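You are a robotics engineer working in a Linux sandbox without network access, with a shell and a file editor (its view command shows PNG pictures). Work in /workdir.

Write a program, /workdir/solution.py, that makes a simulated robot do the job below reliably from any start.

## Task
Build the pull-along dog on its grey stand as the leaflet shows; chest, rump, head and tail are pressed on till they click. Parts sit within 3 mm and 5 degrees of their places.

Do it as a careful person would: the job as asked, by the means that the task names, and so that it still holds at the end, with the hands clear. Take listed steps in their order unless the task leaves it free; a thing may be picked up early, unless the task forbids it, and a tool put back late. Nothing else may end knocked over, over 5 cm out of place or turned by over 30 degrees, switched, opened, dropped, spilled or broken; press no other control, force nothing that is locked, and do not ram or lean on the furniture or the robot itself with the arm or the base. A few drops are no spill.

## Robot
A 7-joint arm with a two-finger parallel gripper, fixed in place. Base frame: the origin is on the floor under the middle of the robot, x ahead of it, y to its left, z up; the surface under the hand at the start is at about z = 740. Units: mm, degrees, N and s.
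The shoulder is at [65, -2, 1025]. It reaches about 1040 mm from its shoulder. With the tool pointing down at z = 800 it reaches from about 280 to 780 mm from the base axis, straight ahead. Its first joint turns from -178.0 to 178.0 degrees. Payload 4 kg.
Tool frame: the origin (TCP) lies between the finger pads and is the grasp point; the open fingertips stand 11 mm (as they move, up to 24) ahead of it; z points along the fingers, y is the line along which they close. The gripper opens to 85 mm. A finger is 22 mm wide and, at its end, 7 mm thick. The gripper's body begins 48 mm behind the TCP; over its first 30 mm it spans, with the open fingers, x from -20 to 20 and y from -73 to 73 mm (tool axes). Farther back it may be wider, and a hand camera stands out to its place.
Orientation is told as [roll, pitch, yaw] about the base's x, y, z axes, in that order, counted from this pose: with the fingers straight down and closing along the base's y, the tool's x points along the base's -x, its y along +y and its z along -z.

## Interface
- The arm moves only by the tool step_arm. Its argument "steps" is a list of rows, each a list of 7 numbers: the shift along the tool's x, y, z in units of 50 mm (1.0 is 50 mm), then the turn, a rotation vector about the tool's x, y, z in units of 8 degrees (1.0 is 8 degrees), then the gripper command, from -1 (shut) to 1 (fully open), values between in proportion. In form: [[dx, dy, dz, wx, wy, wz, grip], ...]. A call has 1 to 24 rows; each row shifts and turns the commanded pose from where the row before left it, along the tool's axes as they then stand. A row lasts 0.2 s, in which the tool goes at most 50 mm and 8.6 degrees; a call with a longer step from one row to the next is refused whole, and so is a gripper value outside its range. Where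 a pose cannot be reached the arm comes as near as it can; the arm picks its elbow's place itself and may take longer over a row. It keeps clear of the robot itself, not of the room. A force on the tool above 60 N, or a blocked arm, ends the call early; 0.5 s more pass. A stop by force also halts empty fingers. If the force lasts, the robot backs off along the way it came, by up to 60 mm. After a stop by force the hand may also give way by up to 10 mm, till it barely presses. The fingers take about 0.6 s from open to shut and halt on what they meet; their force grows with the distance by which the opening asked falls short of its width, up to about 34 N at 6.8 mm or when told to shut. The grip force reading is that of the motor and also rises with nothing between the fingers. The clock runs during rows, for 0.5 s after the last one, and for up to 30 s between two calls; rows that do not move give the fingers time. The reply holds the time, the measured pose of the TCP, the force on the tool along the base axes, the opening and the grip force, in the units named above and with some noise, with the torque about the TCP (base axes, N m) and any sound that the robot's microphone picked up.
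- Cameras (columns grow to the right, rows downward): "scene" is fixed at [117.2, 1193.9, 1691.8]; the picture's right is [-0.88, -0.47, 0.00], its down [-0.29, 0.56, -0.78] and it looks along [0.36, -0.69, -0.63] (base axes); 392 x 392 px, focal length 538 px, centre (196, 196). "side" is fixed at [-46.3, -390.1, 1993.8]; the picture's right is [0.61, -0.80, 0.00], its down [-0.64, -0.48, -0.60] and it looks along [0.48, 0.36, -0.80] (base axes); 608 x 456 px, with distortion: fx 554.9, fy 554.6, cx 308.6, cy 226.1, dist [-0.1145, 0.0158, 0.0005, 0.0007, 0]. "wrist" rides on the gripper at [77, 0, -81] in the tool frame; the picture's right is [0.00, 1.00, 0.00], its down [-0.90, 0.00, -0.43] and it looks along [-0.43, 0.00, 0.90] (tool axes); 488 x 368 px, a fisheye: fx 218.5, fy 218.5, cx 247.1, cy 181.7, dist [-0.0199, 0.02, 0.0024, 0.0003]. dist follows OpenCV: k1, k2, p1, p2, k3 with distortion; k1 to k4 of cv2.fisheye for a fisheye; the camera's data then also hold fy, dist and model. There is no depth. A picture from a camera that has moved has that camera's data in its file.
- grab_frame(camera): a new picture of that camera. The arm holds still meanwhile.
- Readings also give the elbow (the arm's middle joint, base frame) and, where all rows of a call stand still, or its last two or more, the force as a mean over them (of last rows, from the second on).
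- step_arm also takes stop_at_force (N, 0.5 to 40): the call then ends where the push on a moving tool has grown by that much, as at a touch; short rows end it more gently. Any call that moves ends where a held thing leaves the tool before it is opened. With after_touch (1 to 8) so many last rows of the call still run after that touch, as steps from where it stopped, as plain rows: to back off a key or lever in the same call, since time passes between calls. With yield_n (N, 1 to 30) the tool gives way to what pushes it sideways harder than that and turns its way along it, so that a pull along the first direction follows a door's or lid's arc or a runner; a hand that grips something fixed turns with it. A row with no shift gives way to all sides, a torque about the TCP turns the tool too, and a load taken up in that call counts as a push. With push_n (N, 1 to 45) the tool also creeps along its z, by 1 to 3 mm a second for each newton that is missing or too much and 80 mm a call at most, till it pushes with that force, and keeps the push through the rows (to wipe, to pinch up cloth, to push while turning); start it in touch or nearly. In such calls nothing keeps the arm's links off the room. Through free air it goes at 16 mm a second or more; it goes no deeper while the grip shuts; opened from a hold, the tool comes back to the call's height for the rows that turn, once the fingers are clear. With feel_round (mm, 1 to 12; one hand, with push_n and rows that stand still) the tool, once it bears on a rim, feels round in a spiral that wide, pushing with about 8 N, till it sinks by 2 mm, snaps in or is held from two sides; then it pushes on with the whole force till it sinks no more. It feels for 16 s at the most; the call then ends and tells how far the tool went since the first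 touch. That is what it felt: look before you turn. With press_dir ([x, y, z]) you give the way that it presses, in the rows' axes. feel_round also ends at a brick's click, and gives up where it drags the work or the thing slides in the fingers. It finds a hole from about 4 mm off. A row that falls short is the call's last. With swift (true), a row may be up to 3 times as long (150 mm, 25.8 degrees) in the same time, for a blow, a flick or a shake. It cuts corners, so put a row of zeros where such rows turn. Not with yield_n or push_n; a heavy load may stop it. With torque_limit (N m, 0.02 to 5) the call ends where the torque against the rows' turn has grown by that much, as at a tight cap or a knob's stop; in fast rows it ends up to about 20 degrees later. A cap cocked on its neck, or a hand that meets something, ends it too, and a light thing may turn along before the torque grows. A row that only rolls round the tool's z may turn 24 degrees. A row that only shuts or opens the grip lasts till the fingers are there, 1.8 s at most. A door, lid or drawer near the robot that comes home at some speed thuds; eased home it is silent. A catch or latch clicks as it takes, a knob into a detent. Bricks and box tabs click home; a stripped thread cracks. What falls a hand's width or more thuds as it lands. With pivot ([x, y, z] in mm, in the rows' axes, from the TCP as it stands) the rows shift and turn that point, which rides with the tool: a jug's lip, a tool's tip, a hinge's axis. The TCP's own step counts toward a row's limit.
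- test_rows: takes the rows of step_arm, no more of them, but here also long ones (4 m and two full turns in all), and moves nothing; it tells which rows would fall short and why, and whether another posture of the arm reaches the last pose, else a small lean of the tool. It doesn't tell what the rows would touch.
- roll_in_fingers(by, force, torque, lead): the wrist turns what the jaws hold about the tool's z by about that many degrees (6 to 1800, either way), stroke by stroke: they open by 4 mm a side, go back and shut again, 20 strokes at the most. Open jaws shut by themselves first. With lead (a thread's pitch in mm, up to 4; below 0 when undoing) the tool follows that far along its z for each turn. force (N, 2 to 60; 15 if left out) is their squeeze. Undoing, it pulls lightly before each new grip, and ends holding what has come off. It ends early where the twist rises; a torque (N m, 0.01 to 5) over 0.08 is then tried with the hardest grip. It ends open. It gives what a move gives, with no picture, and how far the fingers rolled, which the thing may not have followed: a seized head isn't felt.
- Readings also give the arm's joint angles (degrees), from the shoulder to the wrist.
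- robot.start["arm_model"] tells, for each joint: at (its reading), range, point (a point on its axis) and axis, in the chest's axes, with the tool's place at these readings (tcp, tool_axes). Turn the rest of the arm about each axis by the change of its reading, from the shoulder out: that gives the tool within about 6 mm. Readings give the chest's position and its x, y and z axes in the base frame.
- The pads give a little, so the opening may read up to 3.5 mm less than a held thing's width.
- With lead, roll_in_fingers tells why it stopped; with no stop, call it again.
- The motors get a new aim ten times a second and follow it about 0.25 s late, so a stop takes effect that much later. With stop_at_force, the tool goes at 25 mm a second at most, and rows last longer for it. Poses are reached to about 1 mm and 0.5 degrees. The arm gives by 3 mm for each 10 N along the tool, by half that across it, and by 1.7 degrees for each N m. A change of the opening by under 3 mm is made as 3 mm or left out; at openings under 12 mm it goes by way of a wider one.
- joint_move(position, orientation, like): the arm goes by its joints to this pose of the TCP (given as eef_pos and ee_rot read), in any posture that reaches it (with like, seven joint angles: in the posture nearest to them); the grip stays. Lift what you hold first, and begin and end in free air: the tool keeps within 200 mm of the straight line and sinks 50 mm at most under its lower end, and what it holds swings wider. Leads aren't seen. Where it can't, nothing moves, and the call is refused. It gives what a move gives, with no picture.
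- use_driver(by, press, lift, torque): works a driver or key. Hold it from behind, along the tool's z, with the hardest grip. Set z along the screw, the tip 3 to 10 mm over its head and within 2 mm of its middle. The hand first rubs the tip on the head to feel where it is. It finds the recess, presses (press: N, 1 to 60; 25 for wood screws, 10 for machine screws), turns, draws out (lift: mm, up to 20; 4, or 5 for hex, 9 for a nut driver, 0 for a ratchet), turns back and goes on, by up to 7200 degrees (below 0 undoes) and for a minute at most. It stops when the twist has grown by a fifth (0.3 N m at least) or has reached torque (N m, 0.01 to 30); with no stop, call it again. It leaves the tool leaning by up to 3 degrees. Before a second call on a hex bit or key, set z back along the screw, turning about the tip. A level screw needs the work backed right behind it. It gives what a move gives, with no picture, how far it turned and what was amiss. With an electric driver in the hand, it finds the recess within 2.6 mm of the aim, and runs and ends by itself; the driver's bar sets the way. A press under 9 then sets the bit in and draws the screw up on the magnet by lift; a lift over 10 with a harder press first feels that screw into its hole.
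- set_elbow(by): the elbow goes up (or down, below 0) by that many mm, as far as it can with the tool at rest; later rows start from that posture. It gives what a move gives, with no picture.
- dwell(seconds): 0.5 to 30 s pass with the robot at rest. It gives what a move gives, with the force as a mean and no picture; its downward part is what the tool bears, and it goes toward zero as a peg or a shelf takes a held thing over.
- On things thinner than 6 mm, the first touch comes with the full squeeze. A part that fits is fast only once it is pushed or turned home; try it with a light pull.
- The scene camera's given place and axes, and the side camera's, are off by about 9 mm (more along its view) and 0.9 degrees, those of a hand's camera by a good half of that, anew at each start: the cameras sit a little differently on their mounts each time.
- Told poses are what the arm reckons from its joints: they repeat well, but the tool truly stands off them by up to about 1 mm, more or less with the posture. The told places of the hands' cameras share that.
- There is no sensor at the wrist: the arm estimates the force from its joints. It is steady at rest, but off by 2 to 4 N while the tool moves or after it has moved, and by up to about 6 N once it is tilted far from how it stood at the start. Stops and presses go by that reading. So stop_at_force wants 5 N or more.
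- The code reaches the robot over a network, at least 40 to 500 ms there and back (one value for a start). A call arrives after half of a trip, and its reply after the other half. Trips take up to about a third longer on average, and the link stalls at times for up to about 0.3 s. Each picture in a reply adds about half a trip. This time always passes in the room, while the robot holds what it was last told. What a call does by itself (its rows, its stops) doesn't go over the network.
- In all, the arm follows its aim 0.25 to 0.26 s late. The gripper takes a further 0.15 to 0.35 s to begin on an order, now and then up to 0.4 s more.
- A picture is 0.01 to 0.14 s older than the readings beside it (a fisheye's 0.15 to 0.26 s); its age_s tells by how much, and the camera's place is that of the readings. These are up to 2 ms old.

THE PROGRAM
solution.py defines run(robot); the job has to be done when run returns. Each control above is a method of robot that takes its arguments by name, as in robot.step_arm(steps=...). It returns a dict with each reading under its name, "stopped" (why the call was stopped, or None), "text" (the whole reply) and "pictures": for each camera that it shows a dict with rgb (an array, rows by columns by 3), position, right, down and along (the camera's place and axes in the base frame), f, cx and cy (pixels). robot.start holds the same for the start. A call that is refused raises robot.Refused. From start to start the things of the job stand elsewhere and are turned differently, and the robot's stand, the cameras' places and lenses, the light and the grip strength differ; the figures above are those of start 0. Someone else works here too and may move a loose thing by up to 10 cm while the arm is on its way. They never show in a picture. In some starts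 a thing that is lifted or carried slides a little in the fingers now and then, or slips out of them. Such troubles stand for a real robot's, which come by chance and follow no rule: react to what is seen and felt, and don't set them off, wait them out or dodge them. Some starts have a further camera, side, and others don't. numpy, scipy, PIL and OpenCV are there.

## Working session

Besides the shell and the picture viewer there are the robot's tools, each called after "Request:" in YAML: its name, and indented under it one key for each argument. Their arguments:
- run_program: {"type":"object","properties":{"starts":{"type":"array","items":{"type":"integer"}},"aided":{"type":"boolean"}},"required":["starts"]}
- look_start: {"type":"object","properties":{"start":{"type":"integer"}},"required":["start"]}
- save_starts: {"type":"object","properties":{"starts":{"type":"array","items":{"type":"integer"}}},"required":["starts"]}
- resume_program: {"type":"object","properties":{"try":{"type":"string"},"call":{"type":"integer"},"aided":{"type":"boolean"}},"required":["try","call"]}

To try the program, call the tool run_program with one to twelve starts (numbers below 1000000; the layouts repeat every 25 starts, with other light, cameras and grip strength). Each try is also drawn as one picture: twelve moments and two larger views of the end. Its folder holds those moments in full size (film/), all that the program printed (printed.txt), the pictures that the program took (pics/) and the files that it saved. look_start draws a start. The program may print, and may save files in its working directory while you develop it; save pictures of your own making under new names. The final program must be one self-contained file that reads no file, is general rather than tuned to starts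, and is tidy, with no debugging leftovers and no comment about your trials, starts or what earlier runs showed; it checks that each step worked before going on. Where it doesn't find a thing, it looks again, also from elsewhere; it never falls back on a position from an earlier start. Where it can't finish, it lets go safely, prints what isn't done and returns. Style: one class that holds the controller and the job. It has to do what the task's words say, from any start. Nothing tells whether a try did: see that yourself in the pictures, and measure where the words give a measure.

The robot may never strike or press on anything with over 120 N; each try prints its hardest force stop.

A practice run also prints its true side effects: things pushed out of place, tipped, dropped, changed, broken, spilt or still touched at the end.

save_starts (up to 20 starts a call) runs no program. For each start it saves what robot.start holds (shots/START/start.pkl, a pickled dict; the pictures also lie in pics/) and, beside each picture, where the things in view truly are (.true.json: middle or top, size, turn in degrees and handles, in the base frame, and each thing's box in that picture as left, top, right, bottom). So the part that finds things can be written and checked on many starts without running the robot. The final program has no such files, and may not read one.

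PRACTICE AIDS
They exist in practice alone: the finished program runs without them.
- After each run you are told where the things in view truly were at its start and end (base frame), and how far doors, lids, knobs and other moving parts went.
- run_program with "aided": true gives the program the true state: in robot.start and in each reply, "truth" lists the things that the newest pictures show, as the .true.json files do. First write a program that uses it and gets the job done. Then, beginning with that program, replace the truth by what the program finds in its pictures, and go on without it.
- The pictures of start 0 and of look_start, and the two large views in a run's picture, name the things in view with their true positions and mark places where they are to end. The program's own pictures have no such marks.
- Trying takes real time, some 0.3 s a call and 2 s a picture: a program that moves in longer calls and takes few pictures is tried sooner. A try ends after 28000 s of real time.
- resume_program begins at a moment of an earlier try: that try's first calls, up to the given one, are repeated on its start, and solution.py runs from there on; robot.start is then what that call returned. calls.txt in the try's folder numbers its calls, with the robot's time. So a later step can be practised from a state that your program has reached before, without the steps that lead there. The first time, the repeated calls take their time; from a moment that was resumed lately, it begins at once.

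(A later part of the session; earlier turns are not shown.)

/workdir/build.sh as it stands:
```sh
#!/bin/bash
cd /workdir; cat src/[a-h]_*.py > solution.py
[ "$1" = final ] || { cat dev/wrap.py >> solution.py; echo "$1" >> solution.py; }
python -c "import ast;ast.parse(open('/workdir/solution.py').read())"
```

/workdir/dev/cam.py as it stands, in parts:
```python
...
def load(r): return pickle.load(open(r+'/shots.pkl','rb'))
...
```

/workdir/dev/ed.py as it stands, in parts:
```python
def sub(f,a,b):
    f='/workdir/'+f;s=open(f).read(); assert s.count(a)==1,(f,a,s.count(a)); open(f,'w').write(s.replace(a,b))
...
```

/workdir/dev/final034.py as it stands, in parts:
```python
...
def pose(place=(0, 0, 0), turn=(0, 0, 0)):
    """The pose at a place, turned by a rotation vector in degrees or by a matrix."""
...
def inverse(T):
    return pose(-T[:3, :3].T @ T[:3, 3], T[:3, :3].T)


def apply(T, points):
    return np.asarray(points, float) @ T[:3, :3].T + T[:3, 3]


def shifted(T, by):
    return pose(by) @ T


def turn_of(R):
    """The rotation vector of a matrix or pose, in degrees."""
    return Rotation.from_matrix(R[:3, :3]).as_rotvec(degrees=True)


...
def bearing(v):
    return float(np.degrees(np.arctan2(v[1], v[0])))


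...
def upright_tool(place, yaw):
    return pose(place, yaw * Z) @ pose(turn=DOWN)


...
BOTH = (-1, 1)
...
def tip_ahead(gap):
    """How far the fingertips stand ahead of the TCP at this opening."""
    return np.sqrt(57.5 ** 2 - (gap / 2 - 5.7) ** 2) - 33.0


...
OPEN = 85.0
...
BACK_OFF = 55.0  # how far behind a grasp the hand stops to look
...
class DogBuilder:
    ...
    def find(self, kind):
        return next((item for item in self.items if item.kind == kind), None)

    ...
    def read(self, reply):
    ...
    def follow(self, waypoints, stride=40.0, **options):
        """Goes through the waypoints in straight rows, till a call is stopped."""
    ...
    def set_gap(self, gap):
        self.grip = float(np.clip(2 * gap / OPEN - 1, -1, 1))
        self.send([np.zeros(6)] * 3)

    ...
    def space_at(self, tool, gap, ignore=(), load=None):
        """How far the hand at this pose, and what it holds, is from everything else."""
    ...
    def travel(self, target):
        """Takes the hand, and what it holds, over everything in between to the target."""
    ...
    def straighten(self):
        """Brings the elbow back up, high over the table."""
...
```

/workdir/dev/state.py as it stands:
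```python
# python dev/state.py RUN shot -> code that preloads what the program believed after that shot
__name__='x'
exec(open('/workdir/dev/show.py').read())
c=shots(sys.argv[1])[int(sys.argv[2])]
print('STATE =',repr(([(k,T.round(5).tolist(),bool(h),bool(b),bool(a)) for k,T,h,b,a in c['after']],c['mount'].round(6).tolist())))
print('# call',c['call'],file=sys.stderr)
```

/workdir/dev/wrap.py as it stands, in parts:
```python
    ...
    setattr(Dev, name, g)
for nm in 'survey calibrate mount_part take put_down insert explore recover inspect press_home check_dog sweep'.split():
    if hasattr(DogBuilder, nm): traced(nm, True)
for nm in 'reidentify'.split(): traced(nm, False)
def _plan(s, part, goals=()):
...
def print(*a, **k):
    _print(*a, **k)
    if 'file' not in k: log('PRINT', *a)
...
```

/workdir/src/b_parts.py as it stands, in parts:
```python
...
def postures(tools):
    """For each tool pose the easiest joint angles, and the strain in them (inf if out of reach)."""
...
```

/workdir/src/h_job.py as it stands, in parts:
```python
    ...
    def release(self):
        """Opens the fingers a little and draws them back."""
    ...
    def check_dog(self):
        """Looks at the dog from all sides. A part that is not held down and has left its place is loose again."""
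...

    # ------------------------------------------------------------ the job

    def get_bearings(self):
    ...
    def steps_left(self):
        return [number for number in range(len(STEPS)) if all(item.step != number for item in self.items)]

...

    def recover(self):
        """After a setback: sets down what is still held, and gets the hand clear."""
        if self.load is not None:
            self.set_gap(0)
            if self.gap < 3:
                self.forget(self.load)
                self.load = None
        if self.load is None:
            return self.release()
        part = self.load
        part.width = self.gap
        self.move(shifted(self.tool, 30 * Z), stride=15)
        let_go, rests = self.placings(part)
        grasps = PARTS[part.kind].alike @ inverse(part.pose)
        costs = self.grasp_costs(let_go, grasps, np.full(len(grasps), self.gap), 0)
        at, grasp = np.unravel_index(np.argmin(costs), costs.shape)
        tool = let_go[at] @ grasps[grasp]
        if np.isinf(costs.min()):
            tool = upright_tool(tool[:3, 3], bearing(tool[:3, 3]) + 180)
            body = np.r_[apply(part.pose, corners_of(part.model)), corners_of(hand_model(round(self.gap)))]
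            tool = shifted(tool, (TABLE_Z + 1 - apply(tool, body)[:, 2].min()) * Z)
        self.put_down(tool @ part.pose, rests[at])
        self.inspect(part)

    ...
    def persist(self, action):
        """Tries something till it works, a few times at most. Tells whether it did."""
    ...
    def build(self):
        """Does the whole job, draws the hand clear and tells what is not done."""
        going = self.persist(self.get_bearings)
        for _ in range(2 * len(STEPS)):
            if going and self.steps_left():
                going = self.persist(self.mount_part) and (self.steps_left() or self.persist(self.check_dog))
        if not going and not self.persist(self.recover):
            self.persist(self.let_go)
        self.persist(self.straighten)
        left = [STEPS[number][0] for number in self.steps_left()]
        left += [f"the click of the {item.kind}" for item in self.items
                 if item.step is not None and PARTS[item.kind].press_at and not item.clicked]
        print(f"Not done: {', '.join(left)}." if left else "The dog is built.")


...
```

```bash
cd /workdir && for s in 256 281 306 331 356 381; do echo == $s; grep -E "plan ear|take ear|PRINT|held|put_down|insert|sweep|gf=[2-5]" runs/037_start$s/log.txt | awk '/plan ear/{on=1} /plan tail/{on=0} on' | grep -E -A4 "take ear.*48\.|sweep|PRINT" | grep -v "^--" | cut -c1-150 | head -$([ $s = 381 ] && echo 40 || echo 11); done
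```

```text
== 256
[384 668s] take ear@[ 764.3 -355.2  745.6] e=0.91 T[ 1 23 -5] 48.48
[388 675s]     step_arm3 {} p=[763.6, -354.8, 765.6] F=[-0.4, 1.1, -0.8] gap=49.2 gf=35.6 
[391 677s]    held [-1.  -0.7  0.4] [ 0.6 -0.2  0. ] 0.81
[391 677s] put_down T[ 458 -180  748] T[ 458 -180  748]
[395 685s]    held [0.3 0.3 0.2] [ 0.  -0.1  0.2] 0.82
[423 751s] PRINT Setback: the ear slipped out of the fingers
[464 814s]   plan ear@[533.6 -63.1 750.7] e=0.84 w18 tip[0 4 2] tilt 52>53 final=False 
[471 839s] take ear@[534.4 -61.8 750.6] e=0.90 T[  0 -11  21] 17.60
[475 846s]     step_arm3 {} p=[513.8, -90.3, 766.6] F=[0.5, -3.7, 0.1] gap=18.0 gf=35.6 
[478 848s]    held [ 0.   0.3 -0.3] [-0.1  0.7  0.4] 0.74
[642 1177s] PRINT The dog is built.
== 281
[385 766s] take ear@[ 763.7 -354.2  746. ] e=0.97 T[ 1 23 -5] 48.48
[389 774s]     step_arm3 {} p=[762.4, -353.2, 765.9] F=[0.0, 2.7, -1.1] gap=49.2 gf=38.6 
[392 777s]    held [-0.  -0.9  0.2] [ 1.  -0.6  0. ] 0.81
[392 777s] put_down T[ 458 -180  748] T[ 458 -180  748]
[396 785s]    held [-0.2  0.1  0.1] [-0.   0.1  0.2] 0.8
[457 944s] PRINT Setback: the ear slipped out of the fingers
[500 1022s]   plan ear@[ 403.4 -369.5  750.8] e=0.93 w17 tip[0 5 4] tilt 8>8 final=False 
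[505 1035s] take ear@[ 403.2 -369.3  750.8] e=0.95 T[  0 -19   1] 17.40
[509 1043s]     step_arm3 {} p=[418.8, -368.1, 775.4] F=[0.6, -0.3, -0.7] gap=18.2 gf=39.6 
[512 1046s]    held [-0.1  0.  -0. ] [-0.3  0.9 -0.8] 0.89
[596 1210s] PRINT The dog is built.
== 306
[341 598s] take ear@[ 764.4 -353.9  745.6] e=0.96 T[ 1 23 -5] 48.48
[345 606s]     step_arm3 {} p=[763.4, -353.7, 766.5] F=[-0.3, 0.5, 2.3] gap=49.2 gf=25.2 
[348 608s]    held [-0.3 -0.9 -0.1] [ 0.9 -0.2  0.2] 0.82
[348 608s] put_down T[ 458 -180  748] T[ 458 -180  748]
[352 615s]    held [0.1 0.1 0.1] [-0.1  0.1 -0.1] 0.82
[487 865s] PRINT The dog is built.
== 331
[337 594s] take ear@[ 764.4 -354.5  745.8] e=0.97 T[ 1 23 -5] 48.48
[341 601s]     step_arm3 {} p=[762.7, -354.6, 765.5] F=[0.2, 0.5, 0.4] gap=49.2 gf=32.8 
[344 604s]    held [-0.4  0.4  0.2] [ 0.5 -0.2  0.4] 0.78
[344 604s] put_down T[ 458 -180  748] T[ 458 -180  748]
[348 611s]    held [-0.2 -0.3  0. ] [-0.3  0.2 -0.1] 0.77
[487 870s] PRINT The dog is built.
== 356
[402 854s] take ear@[ 763.3 -354.9  745.7] e=0.94 T[ 1 23 -5] 48.48
[406 863s]     step_arm3 {} p=[761.5, -354.9, 764.7] F=[-0.3, -0.4, 3.1] gap=49.3 gf=26.4 
[409 866s]    held [-0.6  0.9  0.9] [-0.3  0.3 -0.4] 0.82
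[409 866s] put_down T[ 458 -180  748] T[ 458 -180  748]
[413 875s]    held [-0.3  0.  -0.1] [-0.8  0.  -0.6] 0.83
[556 1192s] PRINT The dog is built.
== 381
[414 712s] take ear@[ 763.8 -354.9  746.1] e=0.97 T[ 1 23 -5] 48.48
[418 719s]     step_arm3 {} p=[761.4, -354.8, 766.3] F=[0.4, -1.0, 0.7] gap=49.2 gf=43.3 
[421 721s]    held [-1.   0.1  0.1] [-0.4 -0.4 -0.5] 0.78
[421 721s] put_down T[ 458 -180  748] T[ 458 -180  748]
[425 728s]    held [ 0.3 -0.1  0. ] [-0.1 -0.1  0. ] 0.81
[498 869s] PRINT Setback: the ear slipped out of the fingers
[499 870s]     step_arm3 {} p=[424.5, -304.1, 809.3] F=[0.5, -0.1, -1.7] gap=0.0 gf=32.7 stopped in row 1: the held thing left the tool; the commanded
[499 870s] PRINT Setback: the ear slipped out of the fingers
[540 933s]   plan ear@[ 411.  -280.5  750.8] e=0.90 w17 tip[0 5 4] tilt 8>8 final=False 
[559 969s]   plan ear@[ 411.4 -280.   750.4] e=0.90 w17 tip[0 3 4] tilt 0>0 final=False 
[567 992s] take ear@[ 411.5 -280.1  750.4] e=0.89 T[  0 -21   4] 17.40
[571 999s]     step_arm3 {} p=[398.4, -268.1, 776.8] F=[1.3, -1.0, -1.1] gap=18.0 gf=42.3 
[576 1009s] PRINT Setback: the ear slipped out of the fingers
[615 1066s]   plan ear@[ 481.9 -409.3  750.6] e=0.92 w17 tip[0 5 5] tilt 15>15 final=False 
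[636 1106s]   plan ear@[ 482.1 -408.3  750.1] e=0.89 w17 tip[0 5 4] tilt 8>8 final=False 
[644 1132s] take ear@[ 482.1 -408.4  750.1] e=0.89 T[  0 -19   7] 17.40
[648 1139s]     step_arm3 {} p=[472.7, -427.6, 774.1] F=[2.2, -2.4, 0.7] gap=18.0 gf=42.9 
[699 1243s] PRINT Setback: the ear slipped out of the fingers
[739 1304s]   plan ear@[ 522.4 -414.6  751.4] e=0.86 w48 tip[ -3   6 -14] tilt 13>13 final=False 
[762 1356s]   plan ear@[ 522.4 -414.5  750.9] e=0.85 w21 tip[-2  5  3] tilt 15>15 final=False 
[768 1374s] take ear@[ 522.4 -414.5  750.9] e=0.85 T[22  5  6] 21.40
[772 1381s]     step_arm3 {} p=[521.5, -437.1, 768.7] F=[1.2, -2.9, -1.9] gap=22.3 gf=42.4 
[944 1721s] PRINT Setback: the tail slipped out of the fingers
[995 1797s]     step_arm3 {} p=[579.1, -200.0, 767.6] F=[1.6, 0.0, 0.4] gap=17.5 gf=42.9 
[998 1800s]    held [11.4  0.2 19.2] [ 0.  26.3  0.4] 0.75 SLIDE
[998 1800s] insert 9 T[0 0 0]
[1004 1817s]    held [ 1.4 -1.2  0.1] [ 0.9 -0.   0.8] 0.58
[1030 1862s] PRINT The dog is built.
```

```bash
cd /workdir && ./build.sh final && cp solution.py dev/final038.py && md5sum solution.py
```

```text
f765c3bf77126bc71f0bede4c5018fbc  solution.py
```

Request:
run_program:
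  starts: [237,238,239,240,241,242,243,244,245,246,247,248]

```text
start 237: the program ran to its end; ended at 819 s after 415 calls; force stops 0; side effects: none; picture: runs/038_start237/film.png
truly, at the start (base frame, mm): toy chassis middle [604.0, 393.0, 755.0], turned -176.0 degrees; pair of toy wheels middle [654.0, 252.0, 762.0], turned -93.0 degrees; pair of toy wheels middle [749.0, 303.0, 762.0], turned -88.0 degrees; toy collar middle [704.0, 472.0, 745.0], turned 21.0 degrees; toy ear middle [643.0, -411.0, 746.0], turned -166.0 degrees; toy ear middle [788.0, -365.0, 746.0], turned -94.0 degrees; toy dog chest middle [467.0, -64.0, 760.0], turned -2.0 degrees; spotted toy rump middle [654.0, -105.0, 762.0], turned 90.0 degrees; toy dog head middle [513.0, 81.0, 761.0], turned -93.0 degrees; toy tail middle [687.0, -292.0, 811.0], turned -103.0 degrees
truly, at the end (base frame, mm): toy chassis middle [650.0, 54.0, 785.0], turned -91.0 degrees; pair of toy wheels middle [652.0, 105.0, 782.0], turned -91.0 degrees; pair of toy wheels middle [649.0, -15.0, 782.0], turned -91.0 degrees; toy collar middle [651.0, 113.0, 837.0], turned 110.0 degrees; toy ear middle [667.0, 109.0, 870.0], turned 90.0 degrees; toy ear middle [636.0, 109.0, 870.0], turned -90.0 degrees; toy dog chest middle [651.0, 93.0, 823.0], turned -91.0 degrees; spotted toy rump middle [649.0, -3.0, 810.0], turned -91.0 degrees; toy dog head middle [652.0, 134.0, 863.0], turned -90.0 degrees; toy tail middle [649.0, -21.0, 853.0], turned 117.0 degrees; peg block middle [697.0, -243.0, 765.0], turned -103.0 degrees; pull-along dog leaflet middle [915.0, -54.0, 873.0], turned -75.0 degrees
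The dog is built.

start 238: the program ran to its end; ended at 680 s after 387 calls; force stops 0; side effects: none; picture: runs/038_start238/film.png
truly, at the start (base frame, mm): toy chassis middle [401.0, 219.0, 755.0], turned 173.0 degrees; pair of toy wheels middle [599.0, 319.0, 762.0], turned -114.0 degrees; pair of toy wheels middle [556.0, 436.0, 762.0], turned -60.0 degrees; toy collar middle [415.0, 289.0, 745.0], turned 7.0 degrees; toy ear middle [506.0, -286.0, 746.0], turned 136.0 degrees; toy ear middle [475.0, -126.0, 746.0], turned -113.0 degrees; toy dog chest middle [498.0, 91.0, 760.0], turned 121.0 degrees; spotted toy rump middle [377.0, -227.0, 762.0], turned -179.0 degrees; toy dog head middle [651.0, -14.0, 761.0], turned -59.0 degrees; toy tail middle [793.0, -249.0, 811.0], turned -84.0 degrees
truly, at the end (base frame, mm): toy chassis middle [600.0, 154.0, 785.0], turned -92.0 degrees; pair of toy wheels middle [602.0, 205.0, 782.0], turned -92.0 degrees; pair of toy wheels middle [599.0, 85.0, 782.0], turned -92.0 degrees; toy collar middle [602.0, 213.0, 837.0], turned -85.0 degrees; toy ear middle [617.0, 208.0, 870.0], turned 89.0 degrees; toy ear middle [586.0, 210.0, 870.0], turned -92.0 degrees; toy dog chest middle [601.0, 193.0, 823.0], turned -92.0 degrees; spotted toy rump middle [599.0, 97.0, 810.0], turned -92.0 degrees; toy dog head middle [603.0, 233.0, 863.0], turned -92.0 degrees; toy tail middle [598.0, 79.0, 853.0], turned 63.0 degrees; pull-along dog leaflet middle [866.0, 164.0, 873.0], turned -104.0 degrees
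The dog is built.

start 239: the program ran to its end; ended at 993 s after 522 calls; force stops 0; side effects: none; picture: runs/038_start239/film.png
truly, at the start (base frame, mm): toy chassis middle [439.0, 150.0, 755.0], turned 89.0 degrees; pair of toy wheels middle [722.0, 222.0, 762.0], turned -92.0 degrees; pair of toy wheels middle [567.0, 189.0, 762.0], turned -80.0 degrees; toy collar middle [743.0, 320.0, 745.0], turned -130.0 degrees; toy ear middle [740.0, -262.0, 746.0], turned 174.0 degrees; toy ear middle [553.0, 8.0, 747.0], turned 154.0 degrees; toy dog chest middle [768.0, -453.0, 760.0], turned 82.0 degrees; spotted toy rump middle [447.0, -219.0, 762.0], turned -169.0 degrees; toy dog head middle [581.0, -135.0, 761.0], turned 168.0 degrees; toy tail middle [570.0, -425.0, 811.0], turned -99.0 degrees
truly, at the end (base frame, mm): toy chassis middle [600.0, 54.0, 785.0], turned -89.0 degrees; pair of toy wheels middle [601.0, -15.0, 782.0], turned -90.0 degrees; pair of toy wheels middle [600.0, 105.0, 782.0], turned -90.0 degrees; toy collar middle [599.0, 113.0, 837.0], turned -53.0 degrees; toy ear middle [615.0, 110.0, 870.0], turned 92.0 degrees; toy ear middle [584.0, 109.0, 871.0], turned -89.0 degrees; toy dog chest middle [599.0, 93.0, 823.0], turned -89.0 degrees; spotted toy rump middle [601.0, -3.0, 810.0], turned -90.0 degrees; toy dog head middle [599.0, 134.0, 863.0], turned -89.0 degrees; toy tail middle [601.0, -21.0, 853.0], turned 116.0 degrees; pull-along dog leaflet middle [892.0, 38.0, 873.0], turned -89.0 degrees
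Setback: the fingers did not close rightly on the chest
Setback: the ear slipped out of the fingers
The dog is built.

start 240: the program ran to its end; ended at 1129 s after 551 calls; force stops 0; side effects: none; picture: runs/038_start240/film.png
truly, at the start (base frame, mm): toy chassis middle [552.0, 455.0, 755.0], turned 91.0 degrees; pair of toy wheels middle [711.0, 158.0, 762.0], turned -98.0 degrees; pair of toy wheels middle [642.0, 245.0, 762.0], turned -119.0 degrees; toy collar middle [542.0, 242.0, 745.0], turned -105.0 degrees; toy ear middle [681.0, 23.0, 767.0], turned 27.0 degrees; toy ear middle [756.0, -156.0, 746.0], turned -23.0 degrees; toy dog chest middle [394.0, -226.0, 760.0], turned -146.0 degrees; spotted toy rump middle [699.0, -387.0, 762.0], turned 107.0 degrees; toy dog head middle [626.0, -163.0, 761.0], turned -6.0 degrees; toy tail middle [790.0, -367.0, 811.0], turned -84.0 degrees
truly, at the end (base frame, mm): toy chassis middle [650.0, 54.0, 785.0], turned -90.0 degrees; pair of toy wheels middle [650.0, -15.0, 782.0], turned -90.0 degrees; pair of toy wheels middle [651.0, 105.0, 782.0], turned -90.0 degrees; toy collar middle [650.0, 113.0, 837.0], turned -164.0 degrees; toy ear middle [666.0, 109.0, 870.0], turned 91.0 degrees; toy ear middle [635.0, 110.0, 870.0], turned -90.0 degrees; toy dog chest middle [650.0, 93.0, 823.0], turned -90.0 degrees; spotted toy rump middle [651.0, -3.0, 810.0], turned -90.0 degrees; toy dog head middle [650.0, 134.0, 863.0], turned -89.0 degrees; toy tail middle [651.0, -21.0, 853.0], turned 8.0 degrees
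Setback: the ear slipped out of the fingers
The dog is built.

start 241: the program ran to its end; ended at 1538 s after 717 calls; force stops 0; side effects: none; picture: runs/038_start241/film.png
truly, at the start (base frame, mm): toy chassis middle [403.0, 407.0, 755.0], turned -63.0 degrees; pair of toy wheels middle [607.0, 327.0, 762.0], turned -89.0 degrees; pair of toy wheels middle [664.0, 468.0, 762.0], turned -78.0 degrees; toy collar middle [723.0, 283.0, 745.0], turned 159.0 degrees; toy ear middle [601.0, -196.0, 746.0], turned 139.0 degrees; toy ear middle [540.0, -114.0, 746.0], turned -11.0 degrees; toy dog chest middle [545.0, 32.0, 760.0], turned 147.0 degrees; spotted toy rump middle [511.0, 189.0, 762.0], turned 75.0 degrees; toy dog head middle [743.0, 28.0, 761.0], turned 28.0 degrees; toy tail middle [751.0, -184.0, 811.0], turned -106.0 degrees
truly, at the end (base frame, mm): toy chassis middle [650.0, 154.0, 785.0], turned -90.0 degrees; pair of toy wheels middle [651.0, 205.0, 782.0], turned -90.0 degrees; pair of toy wheels middle [651.0, 85.0, 782.0], turned -90.0 degrees; toy collar middle [650.0, 213.0, 837.0], turned -168.0 degrees; toy ear middle [666.0, 208.0, 870.0], turned 88.0 degrees; toy ear middle [635.0, 209.0, 870.0], turned -92.0 degrees; toy dog chest middle [651.0, 193.0, 823.0], turned -90.0 degrees; spotted toy rump middle [650.0, 97.0, 810.0], turned -90.0 degrees; toy dog head middle [652.0, 233.0, 863.0], turned -92.0 degrees; toy tail middle [650.0, 79.0, 853.0], turned 75.0 degrees; peg block middle [764.0, -136.0, 765.0], turned -106.0 degrees
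Setback: the chest slipped out of the fingers
Setback: the ear slipped out of the fingers
Setback: the ear did not go in
Setback: the tail slipped out of the fingers
The dog is built.

start 242: the program ran to its end; ended at 749 s after 398 calls; force stops 0; side effects: none; picture: runs/038_start242/film.png
truly, at the start (base frame, mm): toy chassis middle [487.0, 219.0, 755.0], turned 173.0 degrees; pair of toy wheels middle [726.0, 137.0, 762.0], turned -77.0 degrees; pair of toy wheels middle [590.0, 363.0, 762.0], turned -97.0 degrees; toy collar middle [563.0, 452.0, 745.0], turned -129.0 degrees; toy ear middle [453.0, -38.0, 746.0], turned -164.0 degrees; toy ear middle [650.0, -173.0, 746.0], turned -105.0 degrees; toy dog chest middle [486.0, -184.0, 760.0], turned 131.0 degrees; spotted toy rump middle [490.0, -313.0, 762.0], turned -28.0 degrees; toy dog head middle [466.0, 85.0, 761.0], turned -2.0 degrees; toy tail middle [693.0, -388.0, 811.0], turned -115.0 degrees
truly, at the end (base frame, mm): toy chassis middle [600.0, 54.0, 785.0], turned -90.0 degrees; pair of toy wheels middle [601.0, 106.0, 782.0], turned -90.0 degrees; pair of toy wheels middle [601.0, -15.0, 782.0], turned -90.0 degrees; toy collar middle [600.0, 113.0, 837.0], turned 157.0 degrees; toy ear middle [585.0, 110.0, 870.0], turned -91.0 degrees; toy ear middle [616.0, 110.0, 870.0], turned 91.0 degrees; toy dog chest middle [600.0, 93.0, 823.0], turned -90.0 degrees; spotted toy rump middle [601.0, -3.0, 810.0], turned -90.0 degrees; toy dog head middle [601.0, 134.0, 863.0], turned -90.0 degrees; toy tail middle [601.0, -21.0, 853.0], turned 38.0 degrees; pull-along dog leaflet middle [901.0, 119.0, 873.0], turned -85.0 degrees
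The dog is built.

start 243: the program ran to its end; ended at 766 s after 429 calls; force stops 0; side effects: none; picture: runs/038_start243/film.png
truly, at the start (base frame, mm): toy chassis middle [453.0, 376.0, 755.0], turned 50.0 degrees; pair of toy wheels middle [673.0, 251.0, 762.0], turned -97.0 degrees; pair of toy wheels middle [616.0, 330.0, 762.0], turned -76.0 degrees; toy collar middle [755.0, 548.0, 745.0], turned 156.0 degrees; toy ear middle [726.0, -315.0, 746.0], turned 131.0 degrees; toy ear middle [667.0, 26.0, 746.0], turned -82.0 degrees; toy dog chest middle [546.0, 209.0, 760.0], turned 53.0 degrees; spotted toy rump middle [506.0, -106.0, 762.0], turned 169.0 degrees; toy dog head middle [729.0, 14.0, 761.0], turned -82.0 degrees; toy tail middle [559.0, -340.0, 811.0], turned -77.0 degrees
truly, at the end (base frame, mm): toy chassis middle [600.0, 104.0, 785.0], turned -90.0 degrees; pair of toy wheels middle [601.0, 156.0, 782.0], turned -90.0 degrees; pair of toy wheels middle [601.0, 36.0, 782.0], turned -90.0 degrees; toy collar middle [600.0, 164.0, 837.0], turned -138.0 degrees; toy ear middle [616.0, 159.0, 870.0], turned 90.0 degrees; toy ear middle [585.0, 159.0, 870.0], turned -88.0 degrees; toy dog chest middle [600.0, 143.0, 823.0], turned -90.0 degrees; spotted toy rump middle [600.0, 47.0, 810.0], turned -90.0 degrees; toy dog head middle [600.0, 184.0, 863.0], turned -90.0 degrees; toy tail middle [601.0, 29.0, 853.0], turned 120.0 degrees; peg block middle [548.0, -291.0, 765.0], turned -77.0 degrees; pull-along dog leaflet middle [908.0, 128.0, 873.0], turned -88.0 degrees
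The dog is built.

start 244: the program ran to its end; ended at 728 s after 416 calls; force stops 0; side effects: none; picture: runs/038_start244/film.png
truly, at the start (base frame, mm): toy chassis middle [454.0, -102.0, 755.0], turned 72.0 degrees; pair of toy wheels middle [701.0, -112.0, 762.0], turned -63.0 degrees; pair of toy wheels middle [718.0, 94.0, 762.0], turned -59.0 degrees; toy collar middle [636.0, 224.0, 745.0], turned 47.0 degrees; toy ear middle [626.0, -506.0, 746.0], turned -71.0 degrees; toy ear middle [584.0, -263.0, 768.0], turned -82.0 degrees; toy dog chest middle [525.0, -473.0, 760.0], turned 173.0 degrees; spotted toy rump middle [480.0, -330.0, 762.0], turned -39.0 degrees; toy dog head middle [728.0, -260.0, 761.0], turned -36.0 degrees; toy tail middle [759.0, -506.0, 811.0], turned -93.0 degrees
truly, at the end (base frame, mm): toy chassis middle [600.0, -196.0, 785.0], turned -91.0 degrees; pair of toy wheels middle [601.0, -145.0, 782.0], turned -91.0 degrees; pair of toy wheels middle [600.0, -265.0, 782.0], turned -91.0 degrees; toy collar middle [602.0, -137.0, 837.0], turned -44.0 degrees; toy ear middle [586.0, -140.0, 870.0], turned -90.0 degrees; toy ear middle [617.0, -141.0, 870.0], turned 90.0 degrees; toy dog chest middle [601.0, -157.0, 823.0], turned -91.0 degrees; spotted toy rump middle [599.0, -253.0, 810.0], turned -91.0 degrees; toy dog head middle [601.0, -116.0, 863.0], turned -90.0 degrees; toy tail middle [599.0, -271.0, 853.0], turned -36.0 degrees
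The dog is built.

start 245: the program ran to its end; ended at 820 s after 421 calls; force stops 0; side effects: none; picture: runs/038_start245/film.png
truly, at the start (base frame, mm): toy chassis middle [426.0, 272.0, 755.0], turned 133.0 degrees; pair of toy wheels middle [672.0, 195.0, 762.0], turned -104.0 degrees; pair of toy wheels middle [574.0, 364.0, 762.0], turned -57.0 degrees; toy collar middle [735.0, 98.0, 745.0], turned 31.0 degrees; toy ear middle [730.0, -440.0, 746.0], turned -154.0 degrees; toy ear middle [674.0, -60.0, 746.0], turned 162.0 degrees; toy dog chest middle [731.0, -209.0, 760.0], turned -116.0 degrees; spotted toy rump middle [601.0, -132.0, 762.0], turned -6.0 degrees; toy dog head middle [489.0, 24.0, 761.0], turned 17.0 degrees; toy tail middle [569.0, -389.0, 811.0], turned -103.0 degrees; peg block middle [580.0, -340.0, 765.0], turned -103.0 degrees
truly, at the end (base frame, mm): toy chassis middle [600.0, 54.0, 785.0], turned -90.0 degrees; pair of toy wheels middle [601.0, 106.0, 782.0], turned -90.0 degrees; pair of toy wheels middle [601.0, -15.0, 782.0], turned -90.0 degrees; toy collar middle [601.0, 113.0, 837.0], turned -30.0 degrees; toy ear middle [616.0, 109.0, 870.0], turned 89.0 degrees; toy ear middle [585.0, 110.0, 870.0], turned -91.0 degrees; toy dog chest middle [601.0, 93.0, 823.0], turned -90.0 degrees; spotted toy rump middle [600.0, -3.0, 810.0], turned -90.0 degrees; toy dog head middle [601.0, 134.0, 863.0], turned -90.0 degrees; toy tail middle [600.0, -21.0, 853.0], turned 118.0 degrees; peg block middle [580.0, -340.0, 765.0], turned -103.0 degrees; pull-along dog leaflet middle [920.0, -17.0, 873.0], turned -91.0 degrees
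The dog is built.

start 246: the program ran to its end; ended at 837 s after 517 calls; force stops 0; side effects: none; picture: runs/038_start246/film.png
truly, at the start (base frame, mm): toy chassis middle [370.0, 311.0, 755.0], turned -110.0 degrees; pair of toy wheels middle [571.0, 389.0, 762.0], turned -53.0 degrees; pair of toy wheels middle [671.0, 405.0, 762.0], turned -69.0 degrees; toy collar middle [799.0, 368.0, 745.0], turned -25.0 degrees; toy ear middle [759.0, -201.0, 746.0], turned 158.0 degrees; toy ear middle [714.0, -105.0, 746.0], turned 94.0 degrees; toy dog chest middle [466.0, -213.0, 760.0], turned -61.0 degrees; spotted toy rump middle [715.0, 30.0, 762.0], turned -43.0 degrees; toy dog head middle [693.0, 200.0, 761.0], turned -57.0 degrees; toy tail middle [648.0, -235.0, 811.0], turned -55.0 degrees
truly, at the end (base frame, mm): toy chassis middle [600.0, 154.0, 785.0], turned -90.0 degrees; pair of toy wheels middle [601.0, 205.0, 782.0], turned -90.0 degrees; pair of toy wheels middle [600.0, 85.0, 782.0], turned -90.0 degrees; toy collar middle [601.0, 213.0, 837.0], turned -116.0 degrees; toy ear middle [616.0, 209.0, 870.0], turned 90.0 degrees; toy ear middle [585.0, 208.0, 870.0], turned -91.0 degrees; toy dog chest middle [601.0, 193.0, 823.0], turned -90.0 degrees; spotted toy rump middle [600.0, 97.0, 810.0], turned -90.0 degrees; toy dog head middle [601.0, 233.0, 863.0], turned -90.0 degrees; toy tail middle [600.0, 79.0, 853.0], turned 121.0 degrees; peg block middle [619.0, -194.0, 765.0], turned -56.0 degrees
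Setback: the fingers did not close rightly on the ear
The dog is built.

start 247: the program ran to its end; ended at 817 s after 425 calls; force stops 0; side effects: none; picture: runs/038_start247/film.png
truly, at the start (base frame, mm): toy chassis middle [485.0, 108.0, 755.0], turned -155.0 degrees; pair of toy wheels middle [801.0, 107.0, 762.0], turned -93.0 degrees; pair of toy wheels middle [817.0, 207.0, 762.0], turned -99.0 degrees; toy collar middle [698.0, 284.0, 745.0], turned -159.0 degrees; toy ear middle [583.0, -370.0, 746.0], turned 141.0 degrees; toy ear middle [708.0, -130.0, 746.0], turned -95.0 degrees; toy dog chest middle [748.0, -11.0, 760.0], turned -141.0 degrees; spotted toy rump middle [633.0, -256.0, 762.0], turned -21.0 degrees; toy dog head middle [527.0, -69.0, 761.0], turned -9.0 degrees; toy tail middle [700.0, -425.0, 811.0], turned -124.0 degrees
truly, at the end (base frame, mm): toy chassis middle [650.0, -46.0, 785.0], turned -91.0 degrees; pair of toy wheels middle [651.0, 5.0, 782.0], turned -91.0 degrees; pair of toy wheels middle [649.0, -115.0, 782.0], turned -91.0 degrees; toy collar middle [651.0, 13.0, 837.0], turned 125.0 degrees; toy ear middle [667.0, 9.0, 870.0], turned 88.0 degrees; toy ear middle [635.0, 10.0, 870.0], turned -91.0 degrees; toy dog chest middle [651.0, -7.0, 823.0], turned -90.0 degrees; spotted toy rump middle [650.0, -103.0, 810.0], turned -90.0 degrees; toy dog head middle [651.0, 34.0, 863.0], turned -90.0 degrees; toy tail middle [650.0, -121.0, 853.0], turned -178.0 degrees
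The dog is built.

start 248: the program ran to its end; ended at 880 s after 485 calls; force stops 0; side effects: none; picture: runs/038_start248/film.png
truly, at the start (base frame, mm): toy chassis middle [393.0, 302.0, 755.0], turned -108.0 degrees; pair of toy wheels middle [638.0, 249.0, 762.0], turned -90.0 degrees; pair of toy wheels middle [669.0, 330.0, 762.0], turned -118.0 degrees; toy collar middle [723.0, 168.0, 745.0], turned 135.0 degrees; toy ear middle [665.0, -150.0, 746.0], turned -72.0 degrees; toy ear middle [510.0, -200.0, 746.0], turned -130.0 degrees; toy dog chest middle [729.0, -12.0, 760.0], turned -136.0 degrees; spotted toy rump middle [585.0, -320.0, 762.0], turned -85.0 degrees; toy dog head middle [536.0, -81.0, 761.0], turned -151.0 degrees; toy tail middle [716.0, -352.0, 811.0], turned -99.0 degrees; pull-along dog leaflet middle [910.0, 91.0, 873.0], turned -93.0 degrees
truly, at the end (base frame, mm): toy chassis middle [600.0, 104.0, 785.0], turned -90.0 degrees; pair of toy wheels middle [602.0, 155.0, 782.0], turned -90.0 degrees; pair of toy wheels middle [600.0, 35.0, 782.0], turned -90.0 degrees; toy collar middle [601.0, 162.0, 837.0], turned 142.0 degrees; toy ear middle [616.0, 159.0, 870.0], turned 90.0 degrees; toy ear middle [585.0, 159.0, 870.0], turned -91.0 degrees; toy dog chest middle [601.0, 143.0, 823.0], turned -90.0 degrees; spotted toy rump middle [600.0, 47.0, 810.0], turned -90.0 degrees; toy dog head middle [601.0, 183.0, 863.0], turned -90.0 degrees; toy tail middle [600.0, 29.0, 853.0], turned 124.0 degrees; pull-along dog leaflet middle [910.0, 91.0, 873.0], turned -93.0 degrees
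Setback: the fingers did not close rightly on the collar
Setback: the ear slipped out of the fingers
The dog is built.
```

```bash
cd /workdir && sed -n 40,90p src/b_models.py; cat > dev/tyaw.py <<'E'
import sys,re,glob,pickle
sys.argv=sys.argv[:1]
__name__='x'
exec(open('/workdir/dev/show.py').read())
for d in sorted(glob.glob('/workdir/runs/03[017]*/views.pkl')):
    f=open(d,'rb');last={};S=None
    while True:
        try: c=pickle.load(f)
        except EOFError: break
        its=c['after'];n=sum(b for k,T,h,b,a in its)-1
        ch=[T for k,T,h,b,a in its if k=='chassis' and b];st=[T for k,T,h,b,a in its if k=='stand']
        if ch and any(h for k,T,h,b,a in its) and np.linalg.norm((c['tcp']-ch[0][:3,3])[:2])<110 or n==10:
            S=st[0];last[n]=(bearing(ch[0][:3,0])-90,(ch[0]-S)[0,3])
    print(d.split('/')[3][4:],'stand',S[:2,3].round(1),round(bearing(S[:3,0])-90,1),' '.join(f'{n}:{y:+.1f}/{x:+.1f}' for n,(y,x) in sorted(last.items()) if n in(1,3,4,5,7,10)))
E
python dev/tyaw.py
```

```text
def spot(centre, facing, radius, colour=SHADE):
    """A round hole or painted spot."""
    axis = int(np.argmax(np.abs(facing)))
    return solid(colour, lathe([(-0.1, radius), (0.1, radius)], axis, centre, 12), facing)


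def body_block(end, radius):
    """The block of chest or rump, with one upper edge rounded."""
    a = np.radians(np.linspace(0, 90, 7))
    side = np.r_[[(-47, 0), (-47, 44), (47, 0)],
                 np.c_[47 - radius + radius * np.cos(a), 44 - radius + radius * np.sin(a)]]
    return np.array([(end * x, y, z) for x, z in side for y in (-20, 20)])


def build_models():
    """Each thing in its own frame: x toward the dog's nose and z up, as built."""
    ball = lathe([(5 * np.sin(a), max(5 * np.cos(a), 0.01)) for a in np.radians(range(-90, 91, 30))], sides=12)
    skull = (box((-18, 18), (-15, 15), (5, 37))[:, None] + ball).reshape(-1, 3)
    flap = [(8.8, 7.5), (13.15, -25.2), (7.7, -32.5), (2.5, -36)]
    easel = [(0, 0), (146, 265), (190, 0)]
    return {
        "stand": [solid(GREY, box((-60, 60), (-45, 45), (0, 4))),
                  solid(GREY, box((-97, 97), (-17.7, 17.7), (4, 30)))]
        + [solid(GREY, np.r_[box((96.5 * s, 100 * s), (-14, 14), (4, 30)),
                             box((100 * s, 102 * s), (-14, 14), (38, 38))]) for s in BOTH]
        + [solid(GREY, box((-14, 14), (21 * s, 25 * s), (4, 41))) for s in BOTH],
        "block": [solid(WOOD, box((-75, 75), (-20, 20), (0, 50)))],
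        "leaflet": [solid(PAPER, np.array([(x, 210.0 * s, z) for x, z in easel for s in BOTH]))],
        "chassis": [solid(WOOD, box((-95, 95), (-20, 20), (0, 18))),
                    solid(RED, lathe([(95, 2.85), (105, 2.85)], 0, (0, 0, 13), 12)),
                    solid(RED, lathe([(104.3, 3), (106.3, 5.3), (111.4, 5.3), (113.4, 3)], 0, (0, 0, 13), 12))]
        + [solid(WOOD, lathe([(18, 4), (30, 4)], 2, (x, 0, 0), 12)) for x in (83, 33, -17, -83)]
        + [solid(SHADE, box((60 * s - 4.5, 60 * s + 4.5), (-19.5, 19.5), (17.9, 18.1)), Z) for s in BOTH],
        "wheels": [solid(WOOD, lathe([(-24, 4), (24, 4)], 1, sides=12))]
        + [solid(RED, lathe([(24 * s, 21), (25 * s, 22), (33 * s, 22), (34 * s, 21)], 1)) for s in BOTH]
        + [solid(WOOD, lathe([(34 * s, 8), (35 * s, 7)], 1, sides=12), s * Y) for s in BOTH],
        "chest": [solid(ORANGE, body_block(1, 11)), solid(WOOD, box((13.2, 27), (-6.9, 6.9), (44, 70)))]
        + [spot((x, 0, 0), -Z, 4.3) for x in (35, -15)],
        "rump": [solid(ORANGE, body_block(-1, 20)), spot((-18, 0, 44), Z, 4.25)]
        + [spot((x, 0, 0), -Z, 4.3) for x in (31, -35)]
        + [spot((7.5 + x * s, 20 * s, z), s * Y, r) for s in BOTH for x, z, r in ((8.3, 21, 13.5), (-16.7, 29, 6.7))],
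        "collar": [solid(BLUE, lathe([(0, 18), (1, 19), (9, 19), (10, 18)]))]
        + [spot((0, 0, 5 + 5 * s), s * Z, 10.8) for s in BOTH],
        "head": [solid(ORANGE, skull),
                 solid(ORANGE, lathe([(21, 14.5), (53, 10), (56, 7)], 0, (0, 0, 17), 16)),
                 solid(BLACK, lathe([(56, 4), (59, 6), (64, 3)], 0, (0, 0, 18.5), 12)),
                 solid(SHADE, box((-7.3, 7.3), (-7.3, 7.3), (-0.1, 0.1)), -Z)]
        + [spot((-4, 10.5 * s, 42), Z, 3.2) for s in BOTH]
        + [spot((13.5, 20 * s, 29.5), s * Y, 2.5) for s in BOTH],
        "ear": [solid(BROWN, box((-8.7, 8.7), (-5.5, 10.7), (0, 7.5))),
                solid(BROWN, np.array([(s * x, y, z) for x, z in flap for s in BOTH for y in (10.7, 15.9)])),
start187 stand [650.2  45. ] -0.0 1:-0.5/-0.2 3:+0.1/+0.6 4:-0.5/+0.4 5:-0.3/+0.1 7:-0.4/+0.2 10:-0.5/+0.4
start188 stand [600.6 144.4] -0.2 1:+0.0/-0.2 3:+0.1/-0.2 4:-0.1/+0.2 5:+0.0/-0.1 7:-0.0/+0.2 10:-0.1/+0.4
start189 stand [599.5  44.6] 0.0 1:+0.1/+0.1 3:+0.5/+0.8 4:+0.2/+0.7 5:+0.0/-0.7 7:-0.4/-0.2 10:+0.2/+1.0
start190 stand [650.  44.] 0.2 1:+0.1/-0.4 3:+0.2/+0.4 4:+0.1/+0.4 5:+0.1/+0.3 7:-0.2/-0.2 10:+0.1/+0.3
start191 stand [649.5 144.4] 0.1 1:+0.1/+0.6 3:+0.3/+0.9 4:-0.1/+0.4 5:+0.3/+0.7 7:+0.5/+0.4 10:+0.6/+0.5
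start192 stand [601.   45.2] -0.1 1:-0.3/-1.2 3:-0.0/+0.8 4:-0.2/-0.4 5:-0.2/+0.4 7:-0.6/-0.1 10:+1.1/-0.2
start193 stand [600.3  94.2] 0.0 1:-0.0/-0.4 3:+0.3/+0.8 4:+0.0/+0.1 5:-0.1/-0.1
start194 stand [ 599.2 -204.9] 0.0 1:-0.0/+0.8 3:+0.0/-0.2 4:-0.1/+0.2 5:-0.0/+0.6 7:-0.3/+0.4 10:-0.7/-0.3
start195 stand [600.2  45.3] -0.0 1:-0.1/-0.1 3:-0.1/+0.4 4:-0.2/+0.5 5:+0.4/+1.3 7:-0.1/+0.7 10:-0.3/+0.6
start196 stand [599.6 144.7] -0.1 1:-0.2/+0.3 3:-0.2/+0.4 4:-0.2/+0.2 5:-0.5/-0.4 7:-0.9/-0.4 10:-0.3/+0.2
start197 stand [650.8 -53.7] 0.1 1:-0.1/+0.1 3:-0.2/+0.5 4:-0.2/-0.6 5:-0.2/+0.4 7:-1.0/-0.2 10:-0.9/-0.1
start198 stand [600.5  96. ] -0.1 1:-0.4/-0.9 3:-0.4/-0.3 4:-0.4/+0.1 5:-0.4/+0.2 7:-0.6/-0.9 10:-0.2/-0.2
start183 stand [650.4  44.5] -0.0 1:-0.1/+0.3 3:+0.1/+0.6 4:+0.2/+0.4 5:-0.0/+0.2 7:-0.1/+0.3 10:-0.0/+0.6
start193 stand [600.5  93.9] 0.1 1:-0.1/+0.1 3:+0.4/+0.2 4:+0.6/-0.2 5:+0.6/+0.0 7:+0.4/-0.1 10:+0.7/+0.1
start194 stand [ 598.6 -205.3] 0.3 1:+0.2/+1.2 3:+0.4/+0.4 4:-0.2/+1.4 5:+0.1/+1.3 7:-0.2/+0.5 10:-0.0/+1.0
start199 stand [600.  144.6] -0.0 1:-0.0/+0.3 3:+0.0/-0.2 4:-0.2/+0.7 5:-0.0/+0.9 7:-0.5/+0.2 10:-0.4/+1.1
start200 stand [600.1 194.6] -0.0 1:+0.2/-0.4 3:-0.0/+0.0 4:-0.1/+0.4 5:+0.0/+0.5 7:-0.2/+0.3 10:+0.0/+0.5
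start202 stand [601.8  94.5] -0.1 1:-0.0/-0.4 3:-0.1/+0.4 4:-0.5/-0.1 5:+0.7/-0.3 7:+0.1/+0.5 10:+0.2/+0.4
start207 stand [601.4  95.6] -0.0 1:-0.0/-0.8 3:-0.2/+0.1 4:-0.3/-0.3 5:+0.1/+0.5 7:-0.3/-0.8 10:-0.5/+0.5
start213 stand [599.8 146.9] -0.1 1:-0.3/+0.3 3:+0.1/+0.7 4:+0.2/+0.6 5:+0.1/+0.4 7:-0.2/-0.3 10:+0.2/+0.8
start214 stand [600.7  44.9] -0.0 1:-0.1/-0.4 3:+0.0/+0.9 4:-0.2/+0.7 5:-0.3/-0.8 7:-0.6/-0.6 10:-0.6/+0.5
start215 stand [649.3  44.2] -0.0 1:+0.2/+0.0 3:+0.4/+0.7 4:-0.1/+0.6 5:+0.2/+1.3 7:-0.3/+0.3 10:-0.1/+0.9
start220 stand [600.   44.9] -0.1 1:-0.3/-0.2 3:-0.3/+0.2 4:-0.6/+0.3 5:-0.2/+1.0 7:-0.5/+0.7 10:-0.4/+0.7
start222 stand [648.6 -54.3] 0.1 1:+0.3/+0.6 3:+0.4/+1.4 4:+0.5/+1.6 5:+0.1/+1.1 7:-0.3/+0.7 10:-0.2/+0.6
start256 stand [600.5  -5.8] -0.1 1:-0.3/+0.5 3:+0.0/+1.4 4:-0.0/+0.4 5:+0.0/+1.6 7:-0.3/+0.3 10:-0.2/+0.8
start281 stand [599.9  -4. ] -0.0 1:-0.4/+0.4 3:-0.4/+0.6 4:-0.1/+0.1 5:-0.6/-0.1 7:-0.2/+0.3 10:-0.2/+0.4
start306 stand [599.7  -3.6] -0.0 1:+0.0/+0.9 3:-0.2/+0.3 4:-0.2/+0.7 5:-0.4/+0.8 7:-0.4/+0.2 10:-0.5/+0.7
start331 stand [600.7  -5.2] 0.2 1:+0.4/-0.2 3:+0.2/-0.4 4:-0.2/-0.7 5:-0.3/+0.8 7:-0.6/+0.4 10:-0.7/+0.3
start356 stand [599.8  -5.6] 0.0 1:-0.2/+0.1 3:-0.2/+0.1 4:-0.1/+0.2 5:-0.5/-0.2 7:-0.7/-0.5 10:-0.5/+0.3
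start381 stand [600.3  -6.3] -0.1 1:-0.1/-0.1 3:+0.5/+0.9 4:+0.3/-0.6 5:+0.4/+0.6 7:-0.2/+0.1 10:-0.2/+0.2
```

View /workdir/runs/038_start238/film.png

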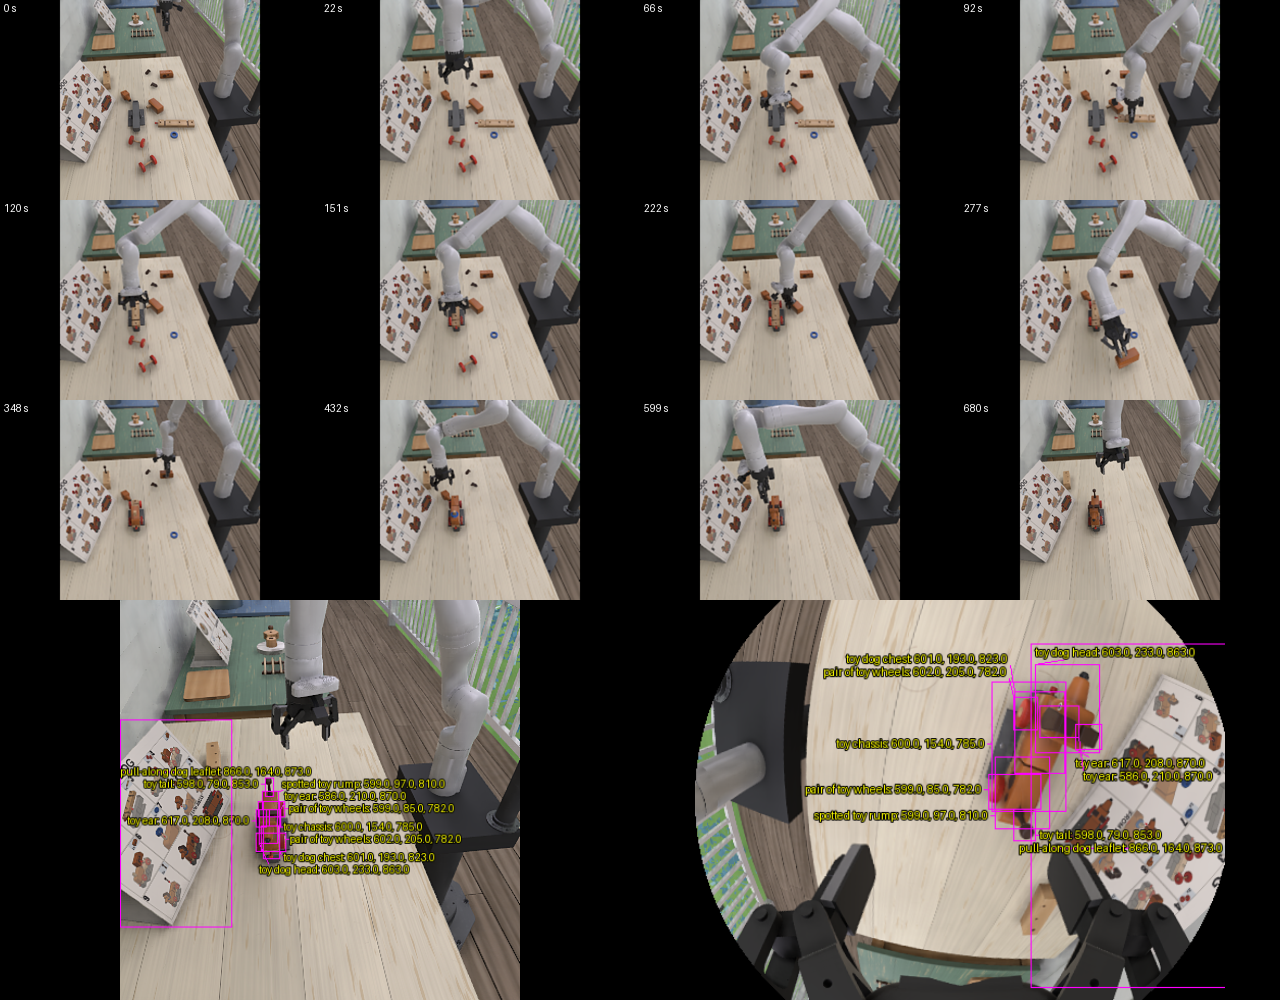

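```bash
cd /workdir && python - <<'E'
exec(open('/workdir/dev/ed.py').read())
sub('src/h_job.py','''    # ------------------------------------------------------------ the job
''','''    def skew(self):
        """How far sideways the dog's nose or tail end is from the stand's middle line."""
        on_stand = inverse(self.find("stand").pose) @ self.find("chassis").pose
        return np.abs(apply(on_stand, [90 * X, -70 * X])[:, 1]).max()

    def square_up(self):
        """Sets the dog straight on its stand by closing the flat pads on its rump, square to the stand."""
        stand = self.find("stand").pose
        place = apply(stand, (-26, 0, 68 + tip_ahead(40)))
        tools = [upright_tool(place, bearing(way * stand[:3, 0])) for way in BOTH]
        tool = min(tools, key=lambda T: postures(T[None])[1][0] - self.space_at(T, OPEN))
        self.travel(shifted(tool, BACK_OFF * Z))
        self.follow([tool], 10, stop_at_force=10)
        if not self.stopped:
            self.set_gap(0)
        self.release()

    # ------------------------------------------------------------ the job
''')
sub('src/h_job.py','''    def recover(self):
''','''    def finish(self):
        """Checks the whole dog, and sets it straight where it has turned within its play on the stand."""
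        self.check_dog()
        for _ in range(2 - self.setbacks):
            if not self.steps_left() and self.skew() > 1.7:
                self.square_up()
                self.check_dog()

    def recover(self):
''')
sub('src/h_job.py',"self.persist(self.check_dog))","self.persist(self.finish))")
sub('dev/wrap.py',"check_dog sweep'","check_dog sweep square_up'")
sub('dev/wrap.py',"for nm in 'reidentify'","for nm in 'reidentify skew'")
E
cat > dev/job_skew.py <<'E'
def JOB(b):
    b.check_dog(); b.skew()
    for turn, side in TURNS:
        S = b.find('stand'); true = S.pose
        S.pose = true @ pose((0, side, 0), turn * Z); b.square_up(); S.pose = true
        b.check_dog(); b.skew(); rep(b, f'skewed {turn}')
        b.square_up(); b.check_dog(); b.skew(); rep(b, 'squared')
    b.straighten()
def rep(b, what):
    T = inverse(b.find('stand').pose) @ b.find('chassis').pose
    t = {x['name']: x for x in SPY.truth}
    print(what, 'seen', round(b.skew(), 1), T[:2, 3], round(turn_of(T)[2], 1), 'left', b.steps_left(), 'TRUE', *[(np.round(t[n]['centre'][:2], 1).tolist(), t[n].get('turn', t[n].get('yaw'))) for n in ('toy chassis', 'toy dog head', 'toy tail') if n in t])
E
n=$(grep -c " shot " runs/037_start306/log.txt); python dev/state.py 037_start306 $((n-1)) > dev/st.txt; ./build.sh "$(cat dev/st.txt; echo 'TURNS=[(2.5,0),(-2.5,0),(2,0.8),(-2,-0.8)]'; cat dev/job_skew.py)"; python -c "
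import json,glob;print(json.load(open(glob.glob('/workdir/shots/0/pics/*scene.true.json')[0])) if glob.glob('/workdir/shots/0/pics/*scene.true.json') else 0)" | cut -c1-500
```

```text
{'time_s': 0.0, 'things': [{'name': 'toy chassis', 'centre': [478.0, 386.0, 755.0], 'size': [208.0, 40.0, 30.0], 'yaw': -175.0, 'tilt': 0, 'foot_top_z': [740.0, 770.0], 'box': [182, 244, 266, 283]}, {'name': 'pair of toy wheels', 'centre': [653.0, 370.0, 762.0], 'size': [44.0, 44.0, 70.0], 'yaw': -91.0, 'tilt': 90, 'foot_top_z': [737.0, 787.0], 'box': [146, 219, 178, 244]}, {'name': 'pair of toy wheels', 'centre': [559.0, 518.0, 762.0], 'size': [44.0, 44.0, 70.0], 'yaw': -81.0, 'tilt': 90, 'foot# call 485
```

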